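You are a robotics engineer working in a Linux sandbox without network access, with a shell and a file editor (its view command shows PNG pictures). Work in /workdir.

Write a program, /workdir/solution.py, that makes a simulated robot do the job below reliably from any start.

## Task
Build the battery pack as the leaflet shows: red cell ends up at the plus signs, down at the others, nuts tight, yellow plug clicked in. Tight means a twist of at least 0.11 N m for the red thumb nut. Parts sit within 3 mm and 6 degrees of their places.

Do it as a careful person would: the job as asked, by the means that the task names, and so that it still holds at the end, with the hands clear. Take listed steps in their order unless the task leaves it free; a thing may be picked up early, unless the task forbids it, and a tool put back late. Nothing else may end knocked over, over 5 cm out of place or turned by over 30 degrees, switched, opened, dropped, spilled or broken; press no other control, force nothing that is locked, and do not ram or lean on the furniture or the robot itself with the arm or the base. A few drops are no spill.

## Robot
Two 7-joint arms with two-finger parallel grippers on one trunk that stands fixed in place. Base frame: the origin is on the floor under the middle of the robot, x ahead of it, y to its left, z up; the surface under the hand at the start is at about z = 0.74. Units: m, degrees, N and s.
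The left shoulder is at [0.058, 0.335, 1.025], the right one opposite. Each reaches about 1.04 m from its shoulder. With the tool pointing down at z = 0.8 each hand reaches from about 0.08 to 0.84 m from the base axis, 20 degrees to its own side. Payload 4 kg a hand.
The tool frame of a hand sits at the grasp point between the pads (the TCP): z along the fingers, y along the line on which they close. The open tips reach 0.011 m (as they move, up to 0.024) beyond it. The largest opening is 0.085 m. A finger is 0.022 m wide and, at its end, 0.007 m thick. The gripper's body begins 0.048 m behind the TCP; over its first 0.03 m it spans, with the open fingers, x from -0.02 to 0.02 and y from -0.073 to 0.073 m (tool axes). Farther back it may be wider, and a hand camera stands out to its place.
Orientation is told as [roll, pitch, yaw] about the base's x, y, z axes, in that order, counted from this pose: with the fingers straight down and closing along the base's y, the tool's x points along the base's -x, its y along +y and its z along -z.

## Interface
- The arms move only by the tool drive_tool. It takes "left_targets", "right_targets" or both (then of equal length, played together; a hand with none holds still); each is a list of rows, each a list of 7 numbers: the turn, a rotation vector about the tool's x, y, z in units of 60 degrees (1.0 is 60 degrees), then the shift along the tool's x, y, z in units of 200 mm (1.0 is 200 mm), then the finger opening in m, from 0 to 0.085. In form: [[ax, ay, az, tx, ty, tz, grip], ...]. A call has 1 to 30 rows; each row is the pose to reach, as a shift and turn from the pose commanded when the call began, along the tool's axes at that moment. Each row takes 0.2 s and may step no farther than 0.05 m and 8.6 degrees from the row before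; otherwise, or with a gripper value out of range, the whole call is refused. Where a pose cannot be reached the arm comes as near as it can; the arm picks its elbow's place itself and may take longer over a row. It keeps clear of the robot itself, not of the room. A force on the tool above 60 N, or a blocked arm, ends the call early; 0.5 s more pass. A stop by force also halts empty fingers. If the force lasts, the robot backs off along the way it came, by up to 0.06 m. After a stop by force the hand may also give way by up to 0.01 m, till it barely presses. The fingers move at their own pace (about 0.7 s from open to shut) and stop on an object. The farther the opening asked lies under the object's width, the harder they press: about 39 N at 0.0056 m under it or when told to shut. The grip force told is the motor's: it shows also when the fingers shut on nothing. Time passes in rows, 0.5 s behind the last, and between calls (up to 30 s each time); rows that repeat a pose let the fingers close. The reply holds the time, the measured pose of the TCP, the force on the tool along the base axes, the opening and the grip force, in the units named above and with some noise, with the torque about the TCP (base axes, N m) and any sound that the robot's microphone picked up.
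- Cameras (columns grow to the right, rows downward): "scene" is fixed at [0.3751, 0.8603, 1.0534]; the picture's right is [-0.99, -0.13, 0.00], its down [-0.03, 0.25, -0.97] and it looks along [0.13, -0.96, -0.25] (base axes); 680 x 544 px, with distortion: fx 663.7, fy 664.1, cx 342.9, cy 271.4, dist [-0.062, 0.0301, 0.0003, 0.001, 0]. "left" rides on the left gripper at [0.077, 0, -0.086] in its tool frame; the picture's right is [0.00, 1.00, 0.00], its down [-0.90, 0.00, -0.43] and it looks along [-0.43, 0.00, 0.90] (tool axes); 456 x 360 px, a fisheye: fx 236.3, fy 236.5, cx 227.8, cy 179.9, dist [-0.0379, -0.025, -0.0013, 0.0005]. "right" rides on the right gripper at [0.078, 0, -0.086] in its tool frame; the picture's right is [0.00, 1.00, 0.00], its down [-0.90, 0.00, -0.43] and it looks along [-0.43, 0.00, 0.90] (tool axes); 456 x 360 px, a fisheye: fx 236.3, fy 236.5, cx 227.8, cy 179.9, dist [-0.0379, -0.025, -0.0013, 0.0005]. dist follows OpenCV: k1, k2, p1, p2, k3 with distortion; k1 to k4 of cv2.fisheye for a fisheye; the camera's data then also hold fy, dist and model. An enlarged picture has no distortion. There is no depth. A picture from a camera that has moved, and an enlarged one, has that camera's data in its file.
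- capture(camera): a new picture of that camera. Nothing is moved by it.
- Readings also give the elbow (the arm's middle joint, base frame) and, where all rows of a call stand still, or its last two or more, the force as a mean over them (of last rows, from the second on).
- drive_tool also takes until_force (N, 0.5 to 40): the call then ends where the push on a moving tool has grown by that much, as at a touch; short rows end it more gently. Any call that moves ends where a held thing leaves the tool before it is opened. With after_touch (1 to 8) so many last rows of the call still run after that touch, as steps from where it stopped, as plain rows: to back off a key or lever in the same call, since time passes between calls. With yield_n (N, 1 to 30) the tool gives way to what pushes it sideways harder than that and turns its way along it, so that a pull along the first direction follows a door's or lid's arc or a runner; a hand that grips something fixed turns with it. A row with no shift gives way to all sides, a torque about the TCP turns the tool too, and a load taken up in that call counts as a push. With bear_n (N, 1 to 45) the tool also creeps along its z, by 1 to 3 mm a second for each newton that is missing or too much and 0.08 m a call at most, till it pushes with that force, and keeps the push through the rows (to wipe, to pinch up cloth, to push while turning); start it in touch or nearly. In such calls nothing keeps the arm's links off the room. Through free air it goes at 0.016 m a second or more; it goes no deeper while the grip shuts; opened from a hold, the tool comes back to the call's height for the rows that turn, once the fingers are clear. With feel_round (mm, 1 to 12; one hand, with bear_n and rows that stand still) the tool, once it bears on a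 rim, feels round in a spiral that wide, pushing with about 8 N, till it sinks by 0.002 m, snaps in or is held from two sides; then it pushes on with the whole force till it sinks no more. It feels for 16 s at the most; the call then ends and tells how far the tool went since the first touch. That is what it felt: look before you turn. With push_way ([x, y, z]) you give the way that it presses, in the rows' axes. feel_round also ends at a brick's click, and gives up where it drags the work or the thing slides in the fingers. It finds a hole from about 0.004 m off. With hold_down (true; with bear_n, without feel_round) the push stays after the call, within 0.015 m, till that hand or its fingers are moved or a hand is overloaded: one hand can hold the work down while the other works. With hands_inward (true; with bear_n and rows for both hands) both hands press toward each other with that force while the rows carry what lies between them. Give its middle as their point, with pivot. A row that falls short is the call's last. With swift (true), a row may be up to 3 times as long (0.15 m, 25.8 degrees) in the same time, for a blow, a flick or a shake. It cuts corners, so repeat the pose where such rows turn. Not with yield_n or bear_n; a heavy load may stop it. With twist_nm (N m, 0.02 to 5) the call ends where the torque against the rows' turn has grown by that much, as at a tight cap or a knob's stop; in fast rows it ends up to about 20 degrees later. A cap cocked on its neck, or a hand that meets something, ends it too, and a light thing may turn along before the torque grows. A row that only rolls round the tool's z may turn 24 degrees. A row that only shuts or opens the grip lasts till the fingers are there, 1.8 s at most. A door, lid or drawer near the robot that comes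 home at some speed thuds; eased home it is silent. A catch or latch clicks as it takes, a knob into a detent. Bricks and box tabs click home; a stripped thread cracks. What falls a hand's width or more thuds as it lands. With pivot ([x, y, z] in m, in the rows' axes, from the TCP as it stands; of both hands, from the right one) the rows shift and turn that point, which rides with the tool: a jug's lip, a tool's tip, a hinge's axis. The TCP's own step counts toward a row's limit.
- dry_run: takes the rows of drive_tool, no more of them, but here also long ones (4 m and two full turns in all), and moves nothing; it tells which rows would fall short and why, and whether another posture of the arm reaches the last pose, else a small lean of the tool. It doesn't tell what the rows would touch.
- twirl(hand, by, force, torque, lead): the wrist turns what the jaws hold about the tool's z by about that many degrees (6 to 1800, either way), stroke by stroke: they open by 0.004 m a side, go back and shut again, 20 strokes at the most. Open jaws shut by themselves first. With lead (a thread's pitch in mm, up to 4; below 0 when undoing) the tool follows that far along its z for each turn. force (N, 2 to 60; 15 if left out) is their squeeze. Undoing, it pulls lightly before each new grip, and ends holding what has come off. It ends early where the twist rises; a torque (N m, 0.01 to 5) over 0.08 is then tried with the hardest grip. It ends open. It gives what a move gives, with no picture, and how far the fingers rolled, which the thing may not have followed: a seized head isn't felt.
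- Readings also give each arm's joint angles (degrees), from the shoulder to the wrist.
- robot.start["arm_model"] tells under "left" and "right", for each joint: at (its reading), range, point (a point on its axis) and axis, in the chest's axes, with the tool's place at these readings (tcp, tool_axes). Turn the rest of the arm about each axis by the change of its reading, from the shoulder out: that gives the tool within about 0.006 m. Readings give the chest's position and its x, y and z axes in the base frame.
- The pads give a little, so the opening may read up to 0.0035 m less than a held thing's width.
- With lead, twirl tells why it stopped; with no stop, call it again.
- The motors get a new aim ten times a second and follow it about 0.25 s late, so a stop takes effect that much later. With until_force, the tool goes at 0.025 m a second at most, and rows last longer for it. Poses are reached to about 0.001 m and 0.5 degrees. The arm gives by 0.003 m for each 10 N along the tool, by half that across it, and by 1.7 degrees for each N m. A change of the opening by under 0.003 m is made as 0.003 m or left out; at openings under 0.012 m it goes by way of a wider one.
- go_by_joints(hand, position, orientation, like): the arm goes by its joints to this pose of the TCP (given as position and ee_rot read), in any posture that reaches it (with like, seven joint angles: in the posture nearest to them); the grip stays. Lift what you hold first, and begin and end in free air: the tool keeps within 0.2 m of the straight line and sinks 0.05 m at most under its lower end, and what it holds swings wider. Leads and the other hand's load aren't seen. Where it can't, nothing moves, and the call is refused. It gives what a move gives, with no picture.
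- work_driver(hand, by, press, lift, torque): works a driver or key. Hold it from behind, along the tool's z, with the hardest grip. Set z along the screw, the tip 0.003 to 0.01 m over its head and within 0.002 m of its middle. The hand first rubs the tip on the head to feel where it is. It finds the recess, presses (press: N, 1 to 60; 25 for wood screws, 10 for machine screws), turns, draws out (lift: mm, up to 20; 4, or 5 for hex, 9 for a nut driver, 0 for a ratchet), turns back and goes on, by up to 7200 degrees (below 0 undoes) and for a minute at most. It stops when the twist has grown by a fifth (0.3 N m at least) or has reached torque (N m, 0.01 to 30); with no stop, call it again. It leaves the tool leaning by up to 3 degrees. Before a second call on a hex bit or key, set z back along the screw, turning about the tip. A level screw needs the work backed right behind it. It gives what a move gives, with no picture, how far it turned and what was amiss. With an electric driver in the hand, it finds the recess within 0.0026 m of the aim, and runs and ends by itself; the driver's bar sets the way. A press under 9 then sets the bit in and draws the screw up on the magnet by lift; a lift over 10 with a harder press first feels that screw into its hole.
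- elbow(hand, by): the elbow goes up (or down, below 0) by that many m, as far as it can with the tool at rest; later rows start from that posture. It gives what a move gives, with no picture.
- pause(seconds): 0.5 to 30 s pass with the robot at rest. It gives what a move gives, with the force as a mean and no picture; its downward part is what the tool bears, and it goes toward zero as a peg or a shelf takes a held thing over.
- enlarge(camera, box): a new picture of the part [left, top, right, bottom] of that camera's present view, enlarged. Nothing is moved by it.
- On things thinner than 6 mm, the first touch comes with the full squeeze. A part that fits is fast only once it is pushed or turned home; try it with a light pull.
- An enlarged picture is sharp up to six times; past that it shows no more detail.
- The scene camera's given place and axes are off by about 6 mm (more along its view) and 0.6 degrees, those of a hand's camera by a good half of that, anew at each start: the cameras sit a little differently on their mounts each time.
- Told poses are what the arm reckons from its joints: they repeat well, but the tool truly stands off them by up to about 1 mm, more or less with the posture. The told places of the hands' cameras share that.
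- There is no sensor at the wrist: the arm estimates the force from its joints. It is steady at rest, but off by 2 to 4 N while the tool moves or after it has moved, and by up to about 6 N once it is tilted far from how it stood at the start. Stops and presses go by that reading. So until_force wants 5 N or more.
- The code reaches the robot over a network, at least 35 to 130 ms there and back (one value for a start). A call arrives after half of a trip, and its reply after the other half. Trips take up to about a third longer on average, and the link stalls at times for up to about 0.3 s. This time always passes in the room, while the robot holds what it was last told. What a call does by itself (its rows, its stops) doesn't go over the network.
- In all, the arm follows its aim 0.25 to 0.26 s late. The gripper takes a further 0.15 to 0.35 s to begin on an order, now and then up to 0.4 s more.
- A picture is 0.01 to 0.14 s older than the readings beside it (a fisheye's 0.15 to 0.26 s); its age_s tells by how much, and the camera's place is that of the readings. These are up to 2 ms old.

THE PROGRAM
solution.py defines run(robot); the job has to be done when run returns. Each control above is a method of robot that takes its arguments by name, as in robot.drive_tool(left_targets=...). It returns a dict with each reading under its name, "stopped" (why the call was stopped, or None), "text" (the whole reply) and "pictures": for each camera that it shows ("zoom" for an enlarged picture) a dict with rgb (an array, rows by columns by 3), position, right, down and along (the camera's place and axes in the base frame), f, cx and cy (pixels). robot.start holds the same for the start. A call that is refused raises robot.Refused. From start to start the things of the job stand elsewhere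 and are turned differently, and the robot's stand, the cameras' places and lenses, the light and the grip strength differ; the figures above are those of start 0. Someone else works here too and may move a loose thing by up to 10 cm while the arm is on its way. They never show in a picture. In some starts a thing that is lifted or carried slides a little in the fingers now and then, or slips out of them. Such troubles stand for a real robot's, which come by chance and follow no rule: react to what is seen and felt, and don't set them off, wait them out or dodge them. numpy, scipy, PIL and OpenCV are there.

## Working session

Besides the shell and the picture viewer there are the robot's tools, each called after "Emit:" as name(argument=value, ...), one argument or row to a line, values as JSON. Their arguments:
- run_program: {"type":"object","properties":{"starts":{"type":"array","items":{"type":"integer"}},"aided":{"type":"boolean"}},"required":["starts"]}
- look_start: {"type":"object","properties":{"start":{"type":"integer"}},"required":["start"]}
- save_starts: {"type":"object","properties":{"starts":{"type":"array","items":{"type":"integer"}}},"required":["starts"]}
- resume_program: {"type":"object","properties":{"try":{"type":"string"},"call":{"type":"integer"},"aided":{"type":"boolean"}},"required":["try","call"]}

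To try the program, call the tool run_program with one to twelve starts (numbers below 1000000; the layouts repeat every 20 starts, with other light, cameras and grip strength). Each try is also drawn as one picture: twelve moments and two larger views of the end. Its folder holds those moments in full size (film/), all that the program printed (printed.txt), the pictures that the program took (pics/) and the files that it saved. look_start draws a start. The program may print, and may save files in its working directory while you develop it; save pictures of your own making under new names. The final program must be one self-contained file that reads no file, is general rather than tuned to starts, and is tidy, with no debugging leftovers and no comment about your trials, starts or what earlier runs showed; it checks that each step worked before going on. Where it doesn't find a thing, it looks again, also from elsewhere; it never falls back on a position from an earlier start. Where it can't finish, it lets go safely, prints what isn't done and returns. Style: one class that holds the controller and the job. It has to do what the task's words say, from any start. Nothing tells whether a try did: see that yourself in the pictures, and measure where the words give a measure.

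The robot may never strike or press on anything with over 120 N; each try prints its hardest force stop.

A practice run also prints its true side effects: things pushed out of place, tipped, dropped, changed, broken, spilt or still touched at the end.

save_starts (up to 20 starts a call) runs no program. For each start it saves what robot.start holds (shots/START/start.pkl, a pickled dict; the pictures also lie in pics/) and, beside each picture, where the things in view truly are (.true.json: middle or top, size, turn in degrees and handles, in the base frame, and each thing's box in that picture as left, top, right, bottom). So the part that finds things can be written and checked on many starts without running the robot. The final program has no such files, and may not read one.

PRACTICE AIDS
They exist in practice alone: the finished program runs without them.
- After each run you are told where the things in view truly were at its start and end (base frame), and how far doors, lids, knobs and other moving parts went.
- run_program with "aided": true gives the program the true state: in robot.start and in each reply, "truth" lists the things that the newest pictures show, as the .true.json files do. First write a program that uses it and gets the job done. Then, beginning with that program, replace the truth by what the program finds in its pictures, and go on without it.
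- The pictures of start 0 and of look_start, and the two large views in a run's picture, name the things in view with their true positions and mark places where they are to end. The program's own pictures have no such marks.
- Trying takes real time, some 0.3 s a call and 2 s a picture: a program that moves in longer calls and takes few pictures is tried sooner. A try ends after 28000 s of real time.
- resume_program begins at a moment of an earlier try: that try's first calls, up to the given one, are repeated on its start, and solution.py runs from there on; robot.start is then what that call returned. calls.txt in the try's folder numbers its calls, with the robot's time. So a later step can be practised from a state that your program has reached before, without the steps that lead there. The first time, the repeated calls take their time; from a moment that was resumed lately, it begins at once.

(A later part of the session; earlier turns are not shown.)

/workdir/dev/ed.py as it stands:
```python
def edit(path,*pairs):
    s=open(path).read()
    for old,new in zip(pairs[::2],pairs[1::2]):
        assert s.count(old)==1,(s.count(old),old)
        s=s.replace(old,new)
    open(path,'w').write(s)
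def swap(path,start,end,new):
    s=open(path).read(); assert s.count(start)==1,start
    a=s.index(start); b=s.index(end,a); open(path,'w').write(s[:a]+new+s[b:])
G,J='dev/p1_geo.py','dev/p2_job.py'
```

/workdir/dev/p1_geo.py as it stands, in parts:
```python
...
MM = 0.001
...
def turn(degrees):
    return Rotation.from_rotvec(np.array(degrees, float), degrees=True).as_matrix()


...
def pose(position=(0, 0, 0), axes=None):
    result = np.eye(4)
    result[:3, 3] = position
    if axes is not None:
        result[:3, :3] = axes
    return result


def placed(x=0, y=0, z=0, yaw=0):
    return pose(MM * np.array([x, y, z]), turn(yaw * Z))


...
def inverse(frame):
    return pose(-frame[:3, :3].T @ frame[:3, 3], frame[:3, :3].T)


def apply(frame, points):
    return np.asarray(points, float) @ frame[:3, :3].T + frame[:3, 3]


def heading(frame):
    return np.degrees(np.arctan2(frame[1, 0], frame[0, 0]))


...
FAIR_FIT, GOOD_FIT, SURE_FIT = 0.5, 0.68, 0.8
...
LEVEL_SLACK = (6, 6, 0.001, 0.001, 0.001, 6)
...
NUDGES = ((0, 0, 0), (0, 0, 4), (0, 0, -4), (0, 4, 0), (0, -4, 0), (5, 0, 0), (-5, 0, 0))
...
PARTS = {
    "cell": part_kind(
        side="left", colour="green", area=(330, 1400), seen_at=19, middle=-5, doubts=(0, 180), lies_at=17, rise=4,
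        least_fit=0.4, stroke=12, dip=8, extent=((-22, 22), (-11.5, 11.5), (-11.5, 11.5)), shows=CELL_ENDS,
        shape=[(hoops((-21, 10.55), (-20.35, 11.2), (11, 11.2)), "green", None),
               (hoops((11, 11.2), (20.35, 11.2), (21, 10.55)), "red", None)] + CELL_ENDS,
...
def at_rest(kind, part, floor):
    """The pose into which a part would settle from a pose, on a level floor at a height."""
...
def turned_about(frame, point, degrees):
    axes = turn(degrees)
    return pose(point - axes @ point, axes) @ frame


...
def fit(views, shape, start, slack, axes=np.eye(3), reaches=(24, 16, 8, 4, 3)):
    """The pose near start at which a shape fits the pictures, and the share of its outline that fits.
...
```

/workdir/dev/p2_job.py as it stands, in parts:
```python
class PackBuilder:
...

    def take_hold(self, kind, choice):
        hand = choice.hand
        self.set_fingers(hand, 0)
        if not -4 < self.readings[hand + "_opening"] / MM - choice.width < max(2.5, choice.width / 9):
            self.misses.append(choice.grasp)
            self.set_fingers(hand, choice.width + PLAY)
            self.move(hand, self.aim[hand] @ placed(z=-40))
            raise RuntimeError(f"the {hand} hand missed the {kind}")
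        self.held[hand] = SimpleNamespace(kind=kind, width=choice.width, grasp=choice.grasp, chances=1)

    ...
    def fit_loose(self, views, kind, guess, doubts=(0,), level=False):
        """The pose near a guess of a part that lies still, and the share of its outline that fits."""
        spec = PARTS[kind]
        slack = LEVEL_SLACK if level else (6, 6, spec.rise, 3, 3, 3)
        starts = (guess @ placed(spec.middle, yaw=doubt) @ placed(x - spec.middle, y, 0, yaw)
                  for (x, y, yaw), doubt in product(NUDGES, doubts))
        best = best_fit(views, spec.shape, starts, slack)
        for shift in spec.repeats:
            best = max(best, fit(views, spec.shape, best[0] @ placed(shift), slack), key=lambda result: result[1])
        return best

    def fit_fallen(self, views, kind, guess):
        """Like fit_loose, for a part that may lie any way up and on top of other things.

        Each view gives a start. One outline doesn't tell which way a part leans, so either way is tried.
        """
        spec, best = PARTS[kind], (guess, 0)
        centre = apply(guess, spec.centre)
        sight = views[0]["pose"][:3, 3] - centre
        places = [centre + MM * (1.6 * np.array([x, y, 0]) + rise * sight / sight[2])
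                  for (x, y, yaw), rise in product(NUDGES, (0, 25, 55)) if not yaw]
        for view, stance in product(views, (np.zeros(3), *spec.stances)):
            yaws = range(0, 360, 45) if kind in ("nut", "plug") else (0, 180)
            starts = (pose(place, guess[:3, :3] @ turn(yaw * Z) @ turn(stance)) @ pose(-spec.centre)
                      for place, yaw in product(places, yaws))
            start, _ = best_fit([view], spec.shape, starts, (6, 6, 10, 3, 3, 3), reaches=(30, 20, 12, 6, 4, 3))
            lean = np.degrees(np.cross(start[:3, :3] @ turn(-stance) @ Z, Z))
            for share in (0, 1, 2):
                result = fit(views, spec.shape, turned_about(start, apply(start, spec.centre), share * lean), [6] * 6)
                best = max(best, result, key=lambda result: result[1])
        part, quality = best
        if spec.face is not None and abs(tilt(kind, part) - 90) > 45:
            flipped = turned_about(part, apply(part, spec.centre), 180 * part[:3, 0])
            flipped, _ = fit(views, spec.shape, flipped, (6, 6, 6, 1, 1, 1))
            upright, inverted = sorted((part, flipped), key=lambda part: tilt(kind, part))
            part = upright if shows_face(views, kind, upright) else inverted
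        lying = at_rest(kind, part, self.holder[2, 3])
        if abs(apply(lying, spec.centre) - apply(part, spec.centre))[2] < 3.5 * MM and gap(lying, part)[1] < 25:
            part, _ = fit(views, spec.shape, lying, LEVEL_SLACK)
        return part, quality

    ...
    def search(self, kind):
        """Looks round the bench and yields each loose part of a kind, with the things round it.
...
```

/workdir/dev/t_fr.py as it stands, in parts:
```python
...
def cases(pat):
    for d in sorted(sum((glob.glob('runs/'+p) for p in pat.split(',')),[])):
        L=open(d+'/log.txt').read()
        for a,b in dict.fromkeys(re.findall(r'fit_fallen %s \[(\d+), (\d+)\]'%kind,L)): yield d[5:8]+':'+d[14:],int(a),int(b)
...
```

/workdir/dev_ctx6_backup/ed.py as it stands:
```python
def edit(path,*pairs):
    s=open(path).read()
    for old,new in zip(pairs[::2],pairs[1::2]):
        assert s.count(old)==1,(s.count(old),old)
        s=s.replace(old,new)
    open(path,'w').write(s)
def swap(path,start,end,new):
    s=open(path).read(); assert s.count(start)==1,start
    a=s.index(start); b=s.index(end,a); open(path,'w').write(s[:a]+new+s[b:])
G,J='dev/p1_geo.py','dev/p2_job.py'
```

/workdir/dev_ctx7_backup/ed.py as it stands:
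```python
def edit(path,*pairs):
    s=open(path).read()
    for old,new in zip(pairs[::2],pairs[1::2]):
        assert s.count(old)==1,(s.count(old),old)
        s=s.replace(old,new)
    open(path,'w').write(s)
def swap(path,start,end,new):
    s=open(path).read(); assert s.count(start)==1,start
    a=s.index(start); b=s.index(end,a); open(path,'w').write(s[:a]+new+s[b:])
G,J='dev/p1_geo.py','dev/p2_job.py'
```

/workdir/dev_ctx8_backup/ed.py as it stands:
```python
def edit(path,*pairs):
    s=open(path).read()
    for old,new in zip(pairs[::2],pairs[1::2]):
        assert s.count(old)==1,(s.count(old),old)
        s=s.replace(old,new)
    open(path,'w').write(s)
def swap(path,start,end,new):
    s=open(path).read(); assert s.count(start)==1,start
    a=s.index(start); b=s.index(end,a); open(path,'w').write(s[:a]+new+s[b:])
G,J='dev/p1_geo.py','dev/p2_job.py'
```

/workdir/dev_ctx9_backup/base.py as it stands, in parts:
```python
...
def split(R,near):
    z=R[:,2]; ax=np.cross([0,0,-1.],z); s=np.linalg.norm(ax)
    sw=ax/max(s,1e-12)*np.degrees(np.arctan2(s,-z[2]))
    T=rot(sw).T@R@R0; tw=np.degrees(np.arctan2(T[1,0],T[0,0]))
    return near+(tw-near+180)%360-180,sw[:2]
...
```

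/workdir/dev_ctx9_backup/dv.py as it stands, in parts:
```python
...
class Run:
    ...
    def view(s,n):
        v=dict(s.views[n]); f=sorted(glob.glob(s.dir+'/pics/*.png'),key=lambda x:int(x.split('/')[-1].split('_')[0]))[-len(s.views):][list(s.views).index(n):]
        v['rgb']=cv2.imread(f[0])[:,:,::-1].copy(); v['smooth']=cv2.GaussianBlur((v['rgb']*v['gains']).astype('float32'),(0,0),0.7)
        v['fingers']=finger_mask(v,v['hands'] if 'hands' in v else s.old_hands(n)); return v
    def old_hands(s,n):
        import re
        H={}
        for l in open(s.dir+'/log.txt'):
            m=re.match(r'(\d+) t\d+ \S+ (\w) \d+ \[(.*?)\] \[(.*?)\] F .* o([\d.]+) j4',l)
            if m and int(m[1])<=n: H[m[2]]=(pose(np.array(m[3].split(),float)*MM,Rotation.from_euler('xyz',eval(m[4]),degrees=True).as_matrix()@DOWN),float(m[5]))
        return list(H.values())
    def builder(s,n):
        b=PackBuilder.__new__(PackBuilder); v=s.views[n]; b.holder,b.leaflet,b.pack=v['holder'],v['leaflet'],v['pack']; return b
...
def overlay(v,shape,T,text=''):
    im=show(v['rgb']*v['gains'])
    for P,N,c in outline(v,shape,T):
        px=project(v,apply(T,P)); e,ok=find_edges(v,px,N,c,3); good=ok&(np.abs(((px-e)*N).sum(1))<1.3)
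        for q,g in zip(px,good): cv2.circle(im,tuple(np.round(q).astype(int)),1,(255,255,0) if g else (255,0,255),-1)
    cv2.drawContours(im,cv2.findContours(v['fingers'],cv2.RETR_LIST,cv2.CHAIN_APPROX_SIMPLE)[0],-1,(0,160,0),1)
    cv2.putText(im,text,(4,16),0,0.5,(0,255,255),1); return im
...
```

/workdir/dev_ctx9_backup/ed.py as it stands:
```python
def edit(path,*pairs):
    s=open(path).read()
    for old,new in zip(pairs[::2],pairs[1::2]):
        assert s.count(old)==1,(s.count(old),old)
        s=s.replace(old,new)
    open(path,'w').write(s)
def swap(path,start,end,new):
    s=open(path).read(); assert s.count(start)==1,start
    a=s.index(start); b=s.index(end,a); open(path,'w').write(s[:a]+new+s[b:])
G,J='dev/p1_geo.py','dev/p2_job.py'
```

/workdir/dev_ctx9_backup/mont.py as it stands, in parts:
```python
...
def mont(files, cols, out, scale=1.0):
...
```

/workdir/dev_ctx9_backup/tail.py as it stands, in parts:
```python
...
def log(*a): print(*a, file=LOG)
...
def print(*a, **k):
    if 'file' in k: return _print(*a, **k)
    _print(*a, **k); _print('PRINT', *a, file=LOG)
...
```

Emit:
run_program(
  starts=[900,901,904,905,906,909,912,917],
  aided=true,
)

```text
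start 900: the program ran to its end; ended at 932 s after 533 calls; force stops 0; side effects: none; picture: runs/022_start900/film.png
truly, at the start (base frame, m): green cell middle [0.493, 0.286, 0.759], turned -98.0 degrees; green cell middle [0.487, 0.245, 0.759], turned -98.0 degrees; green cell middle [0.482, 0.203, 0.759], turned -98.0 degrees; green cell middle [0.476, 0.162, 0.759], turned -98.0 degrees; green cell middle [0.47, 0.12, 0.759], turned -98.0 degrees; green cell middle [0.464, 0.078, 0.759], turned -98.0 degrees; grey cell frame middle [0.446, -0.28, 0.747], turned -78.0 degrees; copper link middle [0.687, 0.019, 0.748], turned 4.0 degrees; copper link middle [0.73, -0.351, 0.748], turned 39.0 degrees; copper link middle [0.48, 0.009, 0.748], turned 22.0 degrees; blue pack cover middle [0.576, -0.319, 0.747], turned -99.0 degrees; red thumb nut middle [0.599, 0.343, 0.746], turned 83.0 degrees; red thumb nut middle [0.709, 0.273, 0.746], turned 20.0 degrees; yellow arming plug middle [0.564, 0.188, 0.746], turned -127.0 degrees; cell holder middle [0.602, -0.034, 0.784], turned -95.0 degrees; cell board middle [0.479, 0.182, 0.745], turned -98.0 degrees
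truly, at the end (base frame, m): green cell middle [0.493, 0.286, 0.759], turned -98.0 degrees; green cell middle [0.487, 0.245, 0.759], turned -98.0 degrees; green cell middle [0.482, 0.203, 0.759], turned -98.0 degrees; green cell middle [0.476, 0.162, 0.759], turned -98.0 degrees; green cell middle [0.47, 0.12, 0.759], turned -98.0 degrees; green cell middle [0.464, 0.078, 0.759], turned -98.0 degrees; grey cell frame middle [0.537, -0.02, 0.758], turned 88.0 degrees; copper link middle [0.687, 0.019, 0.748], turned 4.0 degrees; copper link middle [0.73, -0.351, 0.748], turned 39.0 degrees; copper link middle [0.48, 0.009, 0.748], turned 22.0 degrees; blue pack cover middle [0.603, -0.022, 0.791], turned 85.0 degrees; red thumb nut middle [0.599, 0.343, 0.746], turned 83.0 degrees; red thumb nut middle [0.709, 0.273, 0.746], turned 20.0 degrees; yellow arming plug middle [0.564, 0.188, 0.746], turned -127.0 degrees; folded yellow club t-shirt middle [0.524, 0.653, 0.771], turned -94.0 degrees; folded yellow club t-shirt middle [0.528, 0.657, 0.75], turned -96.0 degrees
Trouble: the left hand missed the frame.
Trouble: no frame was found that can be picked up.
Trouble: the left hand missed the frame.
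Trouble: no frame was found that can be picked up.
Trouble: no frame was found that can be picked up.
FAILED frame
upset failed RuntimeError("the left hand doesn't see the offered cover")
Trouble: the cover isn't seen in its seat.
Trouble: the cover isn't seen in its seat.
Trouble: the cover isn't seen in its seat.
Trouble: the cover isn't seen in its seat.
Trouble: the cover isn't seen in its seat.
FAILED cover
The pack is built.

start 901: the program ran to its end; ended at 564 s after 302 calls; force stops 0; side effects: none; picture: runs/022_start901/film.png
truly, at the start (base frame, m): green cell middle [0.367, 0.306, 0.759], turned -100.0 degrees; green cell middle [0.36, 0.264, 0.759], turned -100.0 degrees; green cell middle [0.353, 0.223, 0.759], turned -100.0 degrees; green cell middle [0.346, 0.182, 0.759], turned -100.0 degrees; green cell middle [0.339, 0.14, 0.759], turned -100.0 degrees; green cell middle [0.331, 0.099, 0.759], turned -100.0 degrees; grey cell frame middle [0.312, -0.189, 0.747], turned -106.0 degrees; copper link middle [0.536, -0.166, 0.748], turned 136.0 degrees; copper link middle [0.579, -0.387, 0.748], turned -96.0 degrees; copper link middle [0.498, -0.413, 0.748], turned 79.0 degrees; blue pack cover middle [0.47, -0.272, 0.747], turned 166.0 degrees; red thumb nut middle [0.506, 0.365, 0.746], turned -36.0 degrees; red thumb nut middle [0.476, 0.285, 0.746], turned -147.0 degrees; yellow arming plug middle [0.463, 0.166, 0.746], turned -8.0 degrees; plug rest middle [0.497, 0.209, 0.746], turned -94.0 degrees; cell board middle [0.349, 0.202, 0.745], turned -100.0 degrees
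truly, at the end (base frame, m): green cell middle [0.367, 0.306, 0.759], turned -100.0 degrees; green cell middle [0.36, 0.264, 0.759], turned -100.0 degrees; green cell middle [0.353, 0.223, 0.759], turned -100.0 degrees; green cell middle [0.346, 0.182, 0.759], turned -100.0 degrees; green cell middle [0.339, 0.14, 0.759], turned -100.0 degrees; green cell middle [0.331, 0.099, 0.759], turned -100.0 degrees; grey cell frame middle [0.471, 0.001, 0.791], turned 86.0 degrees; copper link middle [0.536, -0.166, 0.748], turned 136.0 degrees; copper link middle [0.579, -0.387, 0.748], turned -96.0 degrees; copper link middle [0.498, -0.413, 0.748], turned 79.0 degrees; blue pack cover middle [0.471, 0.0, 0.805], turned 86.0 degrees; red thumb nut middle [0.506, 0.365, 0.746], turned -36.0 degrees; red thumb nut middle [0.476, 0.285, 0.746], turned -147.0 degrees; yellow arming plug middle [0.463, 0.166, 0.746], turned -8.0 degrees; folded yellow club t-shirt middle [0.385, 0.674, 0.771], turned -93.0 degrees; cell board middle [0.349, 0.202, 0.745], turned -100.0 degrees
Trouble: no frame was found that can be picked up.
The pack is built.

start 904: the program ran to its end; ended at 757 s after 407 calls; force stops 0; side effects: none; picture: runs/022_start904/film.png
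truly, at the start (base frame, m): green cell middle [0.364, 0.281, 0.759], turned -97.0 degrees; green cell middle [0.359, 0.239, 0.759], turned -97.0 degrees; green cell middle [0.354, 0.198, 0.759], turned -97.0 degrees; green cell middle [0.349, 0.156, 0.759], turned -97.0 degrees; green cell middle [0.344, 0.114, 0.759], turned -97.0 degrees; green cell middle [0.339, 0.072, 0.759], turned -97.0 degrees; grey cell frame middle [0.306, -0.235, 0.747], turned -86.0 degrees; copper link middle [0.555, 0.13, 0.748], turned 165.0 degrees; copper link middle [0.335, -0.069, 0.748], turned -124.0 degrees; copper link middle [0.489, -0.258, 0.748], turned -21.0 degrees; blue pack cover middle [0.395, -0.313, 0.747], turned -86.0 degrees; red thumb nut middle [0.525, 0.44, 0.746], turned -20.0 degrees; red thumb nut middle [0.487, 0.283, 0.746], turned -123.0 degrees; yellow arming plug middle [0.44, 0.243, 0.746], turned 72.0 degrees; plug rest middle [0.484, 0.187, 0.746], turned -96.0 degrees; leaflet middle [0.678, -0.098, 0.873], turned -96.0 degrees
truly, at the end (base frame, m): green cell middle [0.364, 0.281, 0.759], turned -97.0 degrees; green cell middle [0.359, 0.239, 0.759], turned -97.0 degrees; green cell middle [0.354, 0.198, 0.759], turned -97.0 degrees; green cell middle [0.349, 0.156, 0.759], turned -97.0 degrees; green cell middle [0.344, 0.114, 0.759], turned -97.0 degrees; green cell middle [0.339, 0.072, 0.759], turned -97.0 degrees; grey cell frame middle [0.453, -0.021, 0.791], turned -96.0 degrees; copper link middle [0.555, 0.13, 0.748], turned 165.0 degrees; copper link middle [0.335, -0.069, 0.748], turned -124.0 degrees; copper link middle [0.489, -0.258, 0.748], turned -21.0 degrees; blue pack cover middle [0.453, -0.021, 0.805], turned -96.0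 degrees; red thumb nut middle [0.525, 0.44, 0.746], turned -20.0 degrees; red thumb nut middle [0.487, 0.283, 0.746], turned -123.0 degrees; yellow arming plug middle [0.44, 0.243, 0.746], turned 72.0 degrees; folded yellow club t-shirt middle [0.385, 0.655, 0.771], turned -95.0 degrees; folded yellow club t-shirt middle [0.388, 0.659, 0.75], turned -97.0 degrees
Trouble: the left hand missed the frame.
Trouble: no frame was found that can be picked up.
Trouble: no frame was found that can be picked up.
Trouble: the right arm was stopped in row 18 (right hand): the arm was blocked (hand on something outside); the commanded pose is now the measured one.
The pack is built.

start 905: the program ran to its end; ended at 528 s after 293 calls; force stops 0; side effects: none; picture: runs/022_start905/film.png
truly, at the start (base frame, m): green cell middle [0.44, 0.346, 0.759], turned -89.0 degrees; green cell middle [0.44, 0.304, 0.759], turned -89.0 degrees; green cell middle [0.441, 0.262, 0.759], turned -89.0 degrees; green cell middle [0.442, 0.22, 0.759], turned -89.0 degrees; green cell middle [0.443, 0.178, 0.759], turned -89.0 degrees; green cell middle [0.444, 0.136, 0.759], turned -89.0 degrees; grey cell frame middle [0.455, -0.281, 0.747], turned -77.0 degrees; copper link middle [0.458, -0.021, 0.748], turned -110.0 degrees; copper link middle [0.518, -0.435, 0.748], turned 37.0 degrees; copper link middle [0.679, -0.359, 0.748], turned 13.0 degrees; blue pack cover middle [0.563, -0.28, 0.747], turned -76.0 degrees; red thumb nut middle [0.661, 0.273, 0.746], turned 114.0 degrees; red thumb nut middle [0.513, 0.223, 0.746], turned 130.0 degrees; yellow arming plug middle [0.74, 0.19, 0.746], turned -38.0 degrees; cell board middle [0.442, 0.241,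 0.745], turned -89.0 degrees; plug rest middle [0.581, 0.223, 0.746], turned -88.0 degrees
truly, at the end (base frame, m): green cell middle [0.44, 0.346, 0.759], turned -89.0 degrees; green cell middle [0.44, 0.304, 0.759], turned -89.0 degrees; green cell middle [0.441, 0.262, 0.759], turned -89.0 degrees; green cell middle [0.442, 0.22, 0.759], turned -89.0 degrees; green cell middle [0.443, 0.178, 0.759], turned -89.0 degrees; green cell middle [0.444, 0.136, 0.759], turned -89.0 degrees; grey cell frame middle [0.58, 0.014, 0.791], turned 92.0 degrees; copper link middle [0.458, -0.021, 0.748], turned -110.0 degrees; copper link middle [0.518, -0.435, 0.748], turned 37.0 degrees; copper link middle [0.679, -0.359, 0.748], turned 13.0 degrees; blue pack cover middle [0.58, 0.014, 0.805], turned 92.0 degrees; red thumb nut middle [0.661, 0.273, 0.746], turned 114.0 degrees; red thumb nut middle [0.513, 0.223, 0.746], turned 130.0 degrees; yellow arming plug middle [0.74, 0.19, 0.746], turned -38.0 degrees; cell board middle [0.442, 0.241, 0.745], turned -89.0 degrees; folded yellow club t-shirt middle [0.415, 0.672, 0.771], turned -87.0 degrees
Trouble: the right hand missed the frame.
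Trouble: no frame was found that can be picked up.
upset failed RuntimeError('the cover slipped out of the right hand')
Trouble: the cover slipped out of the right hand.
The pack is built.

start 906: the program ran to its end; ended at 792 s after 411 calls; force stops 0; side effects: none; picture: runs/022_start906/film.png
truly, at the start (base frame, m): green cell middle [0.397, 0.406, 0.759], turned -74.0 degrees; green cell middle [0.408, 0.365, 0.759], turned -74.0 degrees; green cell middle [0.419, 0.325, 0.759], turned -74.0 degrees; green cell middle [0.431, 0.284, 0.759], turned -74.0 degrees; green cell middle [0.442, 0.244, 0.759], turned -74.0 degrees; green cell middle [0.453, 0.203, 0.759], turned -74.0 degrees; grey cell frame middle [0.502, -0.112, 0.747], turned 119.0 degrees; copper link middle [0.801, -0.196, 0.748], turned 37.0 degrees; copper link middle [0.674, -0.064, 0.748], turned -74.0 degrees; copper link middle [0.693, -0.263, 0.748], turned 100.0 degrees; blue pack cover middle [0.577, -0.322, 0.747], turned 114.0 degrees; red thumb nut middle [0.537, 0.501, 0.746], turned 23.0 degrees; red thumb nut middle [0.626, 0.268, 0.746], turned -8.0 degrees; yellow arming plug middle [0.624, 0.316, 0.746], turned -36.0 degrees; cell board middle [0.425, 0.305, 0.745], turned -74.0 degrees; cell holder middle [0.584, 0.05, 0.784], turned -84.0 degrees
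truly, at the end (base frame, m): green cell middle [0.397, 0.406, 0.759], turned -74.0 degrees; green cell middle [0.408, 0.365, 0.759], turned -74.0 degrees; green cell middle [0.419, 0.325, 0.759], turned -74.0 degrees; green cell middle [0.431, 0.284, 0.759], turned -74.0 degrees; green cell middle [0.442, 0.244, 0.759], turned -74.0 degrees; green cell middle [0.453, 0.203, 0.759], turned -74.0 degrees; grey cell frame middle [0.583, 0.062, 0.791], turned 96.0 degrees; copper link middle [0.801, -0.196, 0.748], turned 37.0 degrees; copper link middle [0.674, -0.064, 0.748], turned -74.0 degrees; copper link middle [0.693, -0.263, 0.748], turned 100.0 degrees; blue pack cover middle [0.582, 0.062, 0.805], turned 96.0 degrees; red thumb nut middle [0.537, 0.501, 0.746], turned 23.0 degrees; red thumb nut middle [0.626, 0.268, 0.746], turned -8.0 degrees; yellow arming plug middle [0.624, 0.316, 0.746], turned -36.0 degrees; cell board middle [0.425, 0.305, 0.745], turned -74.0 degrees; plug rest middle [0.569, 0.272, 0.746], turned -84.0 degrees
Trouble: no frame was found that can be picked up.
Trouble: no frame was found that can be picked up.
Trouble: no frame was found that can be picked up.
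The pack is built.

start 909: the program ran to its end; ended at 1222 s after 586 calls; force stops 0; side effects: none; picture: runs/022_start909/film.png
truly, at the start (base frame, m): green cell middle [0.616, 0.32, 0.759], turned -94.0 degrees; green cell middle [0.614, 0.278, 0.759], turned -94.0 degrees; green cell middle [0.611, 0.236, 0.759], turned -94.0 degrees; green cell middle [0.608, 0.194, 0.759], turned -94.0 degrees; green cell middle [0.606, 0.152, 0.759], turned -94.0 degrees; green cell middle [0.603, 0.111, 0.759], turned -94.0 degrees; grey cell frame middle [0.529, -0.321, 0.747], turned -97.0 degrees; copper link middle [0.754, -0.235, 0.748], turned -133.0 degrees; copper link middle [0.548, -0.179, 0.748], turned 67.0 degrees; copper link middle [0.739, -0.325, 0.748], turned -139.0 degrees; blue pack cover middle [0.662, -0.302, 0.747], turned -102.0 degrees; red thumb nut middle [0.824, 0.341, 0.746], turned 122.0 degrees; red thumb nut middle [0.71, 0.244, 0.746], turned 119.0 degrees; yellow arming plug middle [0.803, 0.136, 0.746], turned -37.0 degrees; cell board middle [0.61, 0.215, 0.745], turned -94.0 degrees; cell holder middle [0.713, -0.046, 0.784], turned -97.0 degrees
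truly, at the end (base frame, m): green cell middle [0.616, 0.32, 0.759], turned -94.0 degrees; green cell middle [0.614, 0.278, 0.759], turned -94.0 degrees; green cell middle [0.611, 0.236, 0.759], turned -94.0 degrees; green cell middle [0.608, 0.194, 0.759], turned -94.0 degrees; green cell middle [0.606, 0.152, 0.759], turned -94.0 degrees; green cell middle [0.603, 0.111, 0.759], turned -94.0 degrees; grey cell frame middle [0.639, -0.026, 0.758], turned -89.0 degrees; copper link middle [0.754, -0.235, 0.748], turned -133.0 degrees; copper link middle [0.548, -0.179, 0.748], turned 67.0 degrees; copper link middle [0.739, -0.325, 0.748], turned -139.0 degrees; blue pack cover middle [0.594, -0.231, 0.747], turned 78.0 degrees; red thumb nut middle [0.824, 0.341, 0.746], turned 122.0 degrees; red thumb nut middle [0.71, 0.244, 0.746], turned 119.0 degrees; yellow arming plug middle [0.803, 0.136, 0.746], turned -37.0 degrees; cell board middle [0.61, 0.215, 0.745], turned -94.0 degrees; folded yellow club t-shirt middle [0.658, 0.643, 0.771], turned -96.0 degrees
Trouble: no frame was found that can be picked up.
Trouble: no frame was found that can be picked up.
Trouble: the right hand missed the frame.
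Trouble: no frame was found that can be picked up.
Trouble: no frame was found that can be picked up.
FAILED frame
Trouble: no cover was found that can be picked up.
Trouble: no cover was found that can be picked up.
Trouble: no cover was found that can be picked up.
Trouble: no cover was found that can be picked up.
Trouble: no cover was found that can be picked up.
FAILED cover
The pack is built.

start 912: the program ran to its end; ended at 586 s after 293 calls; force stops 0; side effects: none; picture: runs/022_start912/film.png
truly, at the start (base frame, m): green cell middle [0.533, 0.295, 0.759], turned -85.0 degrees; green cell middle [0.536, 0.253, 0.759], turned -85.0 degrees; green cell middle [0.54, 0.212, 0.759], turned -85.0 degrees; green cell middle [0.544, 0.17, 0.759], turned -85.0 degrees; green cell middle [0.548, 0.128, 0.759], turned -85.0 degrees; green cell middle [0.552, 0.086, 0.759], turned -85.0 degrees; grey cell frame middle [0.597, -0.304, 0.747], turned 100.0 degrees; copper link middle [0.781, -0.265, 0.748], turned 142.0 degrees; copper link middle [0.746, 0.025, 0.748], turned 29.0 degrees; copper link middle [0.708, -0.326, 0.748], turned 73.0 degrees; blue pack cover middle [0.832, -0.456, 0.747], turned -159.0 degrees; red thumb nut middle [0.692, 0.259, 0.746], turned 65.0 degrees; red thumb nut middle [0.609, 0.262, 0.746], turned -63.0 degrees; yellow arming plug middle [0.74, 0.139, 0.746], turned 137.0 degrees; cell board middle [0.542, 0.191, 0.745], turned -85.0 degrees; cell holder middle [0.681, -0.045, 0.784], turned -85.0 degrees
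truly, at the end (base frame, m): green cell middle [0.533, 0.295, 0.759], turned -85.0 degrees; green cell middle [0.536, 0.253, 0.759], turned -85.0 degrees; green cell middle [0.54, 0.212, 0.759], turned -85.0 degrees; green cell middle [0.544, 0.17, 0.759], turned -85.0 degrees; green cell middle [0.548, 0.128, 0.759], turned -85.0 degrees; green cell middle [0.552, 0.086, 0.759], turned -85.0 degrees; grey cell frame middle [0.68, -0.033, 0.791], turned -85.0 degrees; copper link middle [0.781, -0.265, 0.748], turned 142.0 degrees; copper link middle [0.746, 0.025, 0.748], turned 29.0 degrees; copper link middle [0.708, -0.326, 0.748], turned 73.0 degrees; blue pack cover middle [0.68, -0.033, 0.805], turned -85.0 degrees; red thumb nut middle [0.692, 0.259, 0.746], turned 65.0 degrees; red thumb nut middle [0.609, 0.262, 0.746], turned -63.0 degrees; yellow arming plug middle [0.74, 0.139, 0.746], turned 137.0 degrees; folded yellow club t-shirt middle [0.483, 0.62, 0.75], turned -86.0 degrees; cell board middle [0.542, 0.191, 0.745], turned -85.0 degrees
The pack is built.

start 917: the program ran to its end; ended at 937 s after 529 calls; force stops 0; side effects: none; picture: runs/022_start917/film.png
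truly, at the start (base frame, m): green cell middle [0.525, 0.289, 0.759], turned -96.0 degrees; green cell middle [0.52, 0.248, 0.759], turned -96.0 degrees; green cell middle [0.515, 0.206, 0.759], turned -96.0 degrees; green cell middle [0.51, 0.164, 0.759], turned -96.0 degrees; green cell middle [0.506, 0.122, 0.759], turned -96.0 degrees; green cell middle [0.501, 0.081, 0.759], turned -96.0 degrees; grey cell frame middle [0.524, -0.451, 0.747], turned 93.0 degrees; copper link middle [0.457, -0.121, 0.748], turned -180.0 degrees; copper link middle [0.425, -0.282, 0.748], turned 95.0 degrees; copper link middle [0.423, -0.177, 0.748], turned 85.0 degrees; blue pack cover middle [0.687, -0.422, 0.747], turned 179.0 degrees; red thumb nut middle [0.713, 0.343, 0.746], turned 104.0 degrees; red thumb nut middle [0.639, 0.254, 0.746], turned 116.0 degrees; yellow arming plug middle [0.594, 0.087, 0.746], turned 89.0 degrees; cell board middle [0.513, 0.185, 0.745], turned -96.0 degrees; cell holder middle [0.585, -0.096, 0.784], turned -92.0 degrees
truly, at the end (base frame, m): green cell middle [0.525, 0.289, 0.759], turned -96.0 degrees; green cell middle [0.52, 0.248, 0.759], turned -96.0 degrees; green cell middle [0.515, 0.206, 0.759], turned -96.0 degrees; green cell middle [0.51, 0.164, 0.759], turned -96.0 degrees; green cell middle [0.506, 0.122, 0.759], turned -96.0 degrees; green cell middle [0.501, 0.081, 0.759], turned -96.0 degrees; grey cell frame middle [0.518, -0.084, 0.758], turned 87.0 degrees; copper link middle [0.457, -0.121, 0.748], turned -180.0 degrees; copper link middle [0.425, -0.282, 0.748], turned 95.0 degrees; copper link middle [0.423, -0.177, 0.748], turned 85.0 degrees; blue pack cover middle [0.545, -0.074, 0.753], turned -93.0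 degrees; red thumb nut middle [0.713, 0.343, 0.746], turned 104.0 degrees; red thumb nut middle [0.639, 0.254, 0.746], turned 116.0 degrees; yellow arming plug middle [0.594, 0.087, 0.746], turned 89.0 degrees; folded yellow club t-shirt middle [0.474, 0.586, 0.771], turned -91.0 degrees; folded yellow club t-shirt middle [0.477, 0.59, 0.75], turned -94.0 degrees
Trouble: no frame was found that can be picked up.
Trouble: no frame was found that can be picked up.
Trouble: no frame was found that can be picked up.
Trouble: no frame was found that can be picked up.
Trouble: the left hand missed the frame.
FAILED frame
upset failed RuntimeError('the right arm is at its limit')
Trouble: the right arm is at its limit.
Trouble: the cover isn't seen in its seat.
Trouble: the cover isn't seen in its seat.
Trouble: the cover slipped out of the right hand.
Trouble: no cover was found that can be picked up.
Trouble: no cover was found that can be picked up.
FAILED cover
The pack is built.
```

```bash
cd /workdir && cat > dev/sum.py <<'E'
# condensed log: sum.py RUN:START [from to]
import sys,re
L=open('runs/'+sys.argv[1].replace(':','_start')+'/log.txt').read().split('\n'); a,b=(map(int,sys.argv[2:4]) if len(sys.argv)>3 else (0,len(L)))
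best=None
def rnd(s): return re.sub(r'-?\d+\.\d+',lambda m:'%.0f'%float(m[0]),s)
for i,l in list(enumerate(L,1))[a:b]:
    m=re.match(r'\s+fit (\w+) (\w+) \[(\d+).*?\] x\d+ q ([\d.]+) (\[.*?\])',l)
    if m and m[1]=='fit_fallen':
        if ',' in l[:40] and (best is None or m[4]>best[0]): best=(m[4],m[3],m[5])
        continue
    if best: print('    ff',best[1],best[0],rnd(best[2])); best=None
    if m: print('  ',m[1][:7],m[3],m[4],rnd(m[5]))
    elif l.startswith(('PICK','UPSET','DROP','PRINT','===','FAILED','   TRUE')): print(i,rnd(l)[:110].replace('PRINT Trouble:','!'))
    elif 'take_hold' in l and l.split()[2].startswith('set_'): print('   grip',re.search(r' o([\d.]+)',l)[1])
    elif "['" in l and 'heard' not in l: print(i,l[:40],l[l.index("['"):][:110])
E
python3 dev/sum.py 022:900 | head -70
```

```text
   locate 51 1.00 [603 -23 740 | -0 0 -95]
33    spot frame 55 ['[454.14 -275.46 740.0 ['[454.14 -275.46 740.02 | 0.0 0.0 -79.1]']
35    spot frame 57 ['[450.61 -281.16 740.0 ['[450.61 -281.16 740.02 | 0.0 0.0 -79.1]']
   examine 58 0.92 [446 -281 740 | -0 0 -78]
   fit_loo 58 0.58 [450 -304 739 | 4 10 -77]
   fit_loo 58 0.73 [457 -332 740 | -0 1 -78]
   fit_loo 58 0.68 [440 -257 738 | -4 -2 -78]
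   fit_loo 58 0.58 [438 -232 737 | -0 -14 -77]
43 UPSET frame -90 [0 -75 18 | 4 -125 -125]
44 PICK frame [446 -281 740 | 0 0 -78] right cost 0 [0 0 27 | 0 0 180]
   pick 64 0.95 [446 -281 740 | -0 0 -78]
   fit_loo 64 0.78 [452 -306 740 | -0 0 -78]
   fit_loo 64 0.74 [457 -331 740 | -0 0 -78]
   fit_loo 64 0.78 [441 -255 740 | -0 0 -78]
   fit_loo 64 0.76 [435 -230 740 | -0 0 -78]
   grip 36.0
   measure 72 0.96 [500 -15 862 | 50 -2 -5]
   hand_ov 76 0.99 [502 -15 864 | 50 -2 -6]
   grip 14.0
75    TRUE grey cell frame [  3. -66.  18.] yaw 183 tilt 90 [1, 1]
76 === STEP frame [0 0 44 | 0 0 0] after call 88 t 169 cpu 6
78    spot frame 90 ['[546.29 -21.71 740.02 ['[546.29 -21.71 740.02 | -0.0 0.0 -95.1]']
80    spot frame 92 ['[543.57 -18.45 740.02 ['[543.57 -18.45 740.02 | -0.0 0.0 -95.1]']
   examine 93 0.40 [549 -19 742 | 22 -4 -95]
   fit_loo 93 0.41 [550 -47 738 | 31 -11 -94]
   fit_loo 93 0.47 [548 -95 726 | 34 -13 -94]
   fit_loo 93 0.46 [549 -71 734 | 35 -12 -95]
   fit_loo 93 0.43 [550 -47 741 | 34 -12 -94]
    ff 94 0.89 [554 -26 814 | 67 18 94]
112 PICK frame [554 -26 814 | 67 18 94] left cost 70 [9 11 12 | 28 84 120]
   pick 102 0.53 [545 -27 814 | 65 16 85]
   fit_loo 102 0.29 [548 -5 826 | 65 16 85]
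   fit_loo 102 0.35 [551 16 839 | 65 17 86]
   fit_loo 102 0.29 [590 -63 801 | 63 38 114]
   fit_loo 102 0.00 [537 -71 789 | 65 16 85]
   grip 0.0
   grip 23.9
127    TRUE grey cell frame [  3. -66.  18.] yaw 183 tilt 90 [1, 1]
128 ! the left hand missed the frame.
131    spot frame 113 ['[542.76 -27.41 740.0 ['[542.76 -27.41 740.02 | -0.0 0.0 -95.1]']
133    spot frame 115 ['[543.57 -18.45 740.0 ['[543.57 -18.45 740.02 | -0.0 0.0 -95.1]']
   examine 116 0.44 [542 -20 741 | -5 13 -94]
   fit_loo 116 0.35 [540 -47 739 | -8 26 -88]
   fit_loo 116 0.39 [538 -73 737 | -14 22 -91]
   fit_loo 116 0.45 [543 4 745 | -3 28 -88]
   fit_loo 116 0.55 [545 52 759 | 2 31 -87]
    ff 117 0.68 [555 -26 740 | 55 36 86]
165    spot frame 122 ['[612.52 -322.87 740. ['[612.52 -322.87 740.02 | 0.0 0.0 80.9]']
167    spot frame 124 ['[612.52 -322.87 740. ['[612.52 -322.87 740.02 | 0.0 0.0 80.9]']
   examine 125 0.37 [615 -324 742 | -47 -37 76]
   fit_loo 125 0.31 [613 -300 742 | -42 -38 72]
   fit_loo 125 0.32 [618 -274 741 | -43 -35 73]
   fit_loo 125 0.37 [604 -348 743 | -36 -41 74]
   fit_loo 125 0.37 [601 -373 744 | -38 -41 74]
    ff 126 0.72 [576 -320 740 | 3 -3 -99]
200    spot frame 131 ['[813.13 -536.74 740. ['[813.13 -536.74 740.01 | 0.0 0.0 -3.1]']
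202    spot frame 133 ['[657.76 -522.73 740. ['[657.76 -522.73 740.01 | 0.0 0.0 -7.1]']
205    spot frame 136 ['[546.02 -24.69 740.0 ['[546.02 -24.69 740.02 | -0.0 0.0 -95.1]']
209    spot frame 140 ['[657.80 480.31 740.0 ['[657.80 480.31 740.03 | 0.0 0.0 -15.1]']
211    spot frame 142 ['[654.81 480.58 740.0 ['[654.81 480.58 740.03 | 0.0 0.0 4.9]']
   examine 143 0.55 [652 475 738 | -49 -3 -8]
   fit_loo 143 0.55 [676 472 740 | -49 0 -6]
   fit_loo 143 0.55 [701 470 743 | -50 1 -6]
   fit_loo 143 0.57 [675 472 743 | -50 2 -5]
   fit_loo 143 0.54 [623 477 743 | -49 3 -4]
    ff 144 0.55 [651 470 769 | -53 2 -5]
242 ! no frame was found that can be picked up.
245    spot frame 150 ['[543.30 -21.44 740.0 ['[543.30 -21.44 740.02 | -0.0 0.0 -95.1]']
247    spot frame 152 ['[543.30 -21.44 740.0 ['[543.30 -21.44 740.02 | -0.0 0.0 -95.1]']
   examine 153 0.47 [554 -25 739 | 12 -34 -89]
```

```bash
cd /workdir && export OMP_NUM_THREADS=1 && python3 - <<'E'
import sys; sys.path.insert(0,'dev')
from ed import *
edit('dev/sum.py',"    if m: print(","    if m and m[1]=='fit_loose' or 'spot' in l[:9]: continue\n    if m: print(")
edit(J,'''        spec, best = PARTS[kind], (guess, 0)
        centre = apply(guess, spec.centre)
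''','''        spec, best = PARTS[kind], (guess, 0)
        centre = apply(guess, spec.centre)
        for roll in (0, 90, -90, 180) if spec.long else ():
            lying = at_rest(kind, turned_about(guess, centre, roll * guess[:3, 0]), self.holder[2, 3])
            best = max(best, self.fit_loose(views, kind, lying, level=True), key=lambda result: result[1])
        if best[1] > SURE_FIT:
            return best
''',
'''        starts = (guess @ placed(spec.middle, yaw=doubt) @ placed(x - spec.middle, y, 0, yaw)
                  for (x, y, yaw), doubt in product(NUDGES, doubts))''',
'''        ground = pose(apply(guess, spec.middle * MM * X), turn(heading(guess) * Z))
        starts = (ground @ placed(yaw=doubt) @ placed(x, y, 0, yaw) @ inverse(ground) @ guess
                  for (x, y, yaw), doubt in product(NUDGES, doubts))''')
E
time python3 dev/t_fr.py '022_start90[069],022_start917' frame > /tmp/fr.txt; grep -v "c-\?[2-9][0-9][0-9]," /tmp/fr.txt | cut -d' ' -f1,2,4-7 | paste - - ; echo; grep "c-\?[2-9][0-9][0-9]," /tmp/fr.txt | sort -k4 -r | head -4; grep -h "TRUE grey" runs/022_start9{00,06,09,17}/log.txt | uniq | cut -c1-70
```

```text
900 94 q0.89 t60 low8 c9,-43,77	900 117 q0.68 t59 low-37 c8,-42,3
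900 154 q0.88 t67 low9 c5,-42,78	900 179 q0.76 t68 low-6 c7,-61,33
900 204 q0.74 t82 low1 c2,-44,37	900 227 q0.65 t90 low0 c2,-51,18
900 238 q0.74 t114 low45 c-5,-37,81	900 257 q0.66 t90 low0 c3,-52,18
906 93 q0.65 t83 low79 c19,-56,174	906 132 q0.69 t96 low35 c43,-67,107
906 166 q0.68 t90 low0 c-23,-70,18	906 177 q0.67 t49 low1 c10,-78,21
906 198 q0.77 t90 low-0 c4,-81,18	906 218 q0.67 t90 low0 c4,-64,18
906 238 q0.90 t90 low0 c5,-80,18	909 95 q0.75 t90 low0 c-1,-54,18
909 129 q0.69 t81 low41 c-13,-60,62	909 177 q0.79 t90 low-0 c1,-49,18
909 204 q0.60 t77 low-15 c1,-71,11	909 229 q0.87 t90 low0 c2,-75,18
909 252 q0.78 t90 low0 c1,-75,18	909 263 q0.58 t82 low67 c-27,-27,94
917 94 q0.71 t90 low0 c0,-50,18	917 133 q0.82 t99 low-15 c4,-56,11
917 172 q0.76 t90 low0 c-26,-48,18	917 198 q0.80 t90 low0 c4,-53,18
917 221 q0.69 t65 low33 c-8,-50,52	917 249 q0.60 t55 low48 c9,-40,71
917 260 q0.57 t57 low-0 c3,-55,22	917 279 q0.78 t107 low23 c4,-40,45

917 269 0.57 q0.98 t166 low-26 c-538,3,-14 177,172,169
900 266 0.57 q0.77 t90 low0 c-504,-15,18 41,42,44
909 158 0.55 q0.77 t90 low-0 c-500,-67,18 18,22,22
909 284 0.56 q0.76 t90 low0 c-503,-83,18 19,22,23
   TRUE grey cell frame [  3. -66.  18.] yaw 183 tilt 90 [0.74, 0.776]
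   TRUE grey cell frame [  4. -81.  18.] yaw 7 tilt 90 [0.74, 0.776]
   TRUE grey cell frame [  0. -95.   7.] yaw 180 tilt 0 [0.74, 0.754]
   TRUE grey cell frame [  2. -67.  18.] yaw -1 tilt 90 [0.74, 0.776]
   TRUE grey cell frame [  2. -75.  18.] yaw 8 tilt 90 [0.74, 0.776]
   TRUE grey cell frame [  2. -68.  18.] yaw 179 tilt 90 [0.74, 0.776]
real	3m30.466s
user	6m49.969s
sys	0m1.184s
```

```bash
cd /workdir && export OMP_NUM_THREADS=1 && cat > dev/t_tr.py <<'E'
import sys; sys.path.insert(0,'dev')
from dv import *
ims=[]
for run,a,x,y,yaw in (('022:900',94,3,-66,3),('022:900',117,3,-66,3),('022:906',93,4,-81,7),('022:917',94,2,-68,-1)):
    r=Run(run); b=r.builder(a); V=[r.view(a),r.view(a+3)]
    T=b.holder@placed(x,y,18,yaw)@pose(axes=turn(90*X))@pose(-PARTS['frame'].centre)
    R=[fit(V,PARTS['frame'].shape,turned_about(T,apply(T,PARTS['frame'].centre),k*Z),LEVEL_SLACK,reaches=re) for k in (0,180) for re in ((24,16,8,4,3),(6,4,3))]
    print(run,a,[round(x[1],2) for x in R]); T=max(R,key=lambda x:x[1])[0]
    ims+=[overlay(v,PARTS['frame'].shape,T) for v in V]
mont(ims,4,'dev/m.png',0.85)
E
python3 dev/t_tr.py
```

```text
022:900 94 [np.float64(0.35), np.float64(0.88), np.float64(0.34), np.float64(0.88)]
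022:900 117 [np.float64(0.33), np.float64(0.78), np.float64(0.33), np.float64(0.78)]
022:906 93 [np.float64(0.86), np.float64(0.86), np.float64(0.86), np.float64(0.86)]
022:917 94 [np.float64(0.68), np.float64(0.9), np.float64(0.67), np.float64(0.9)]
```

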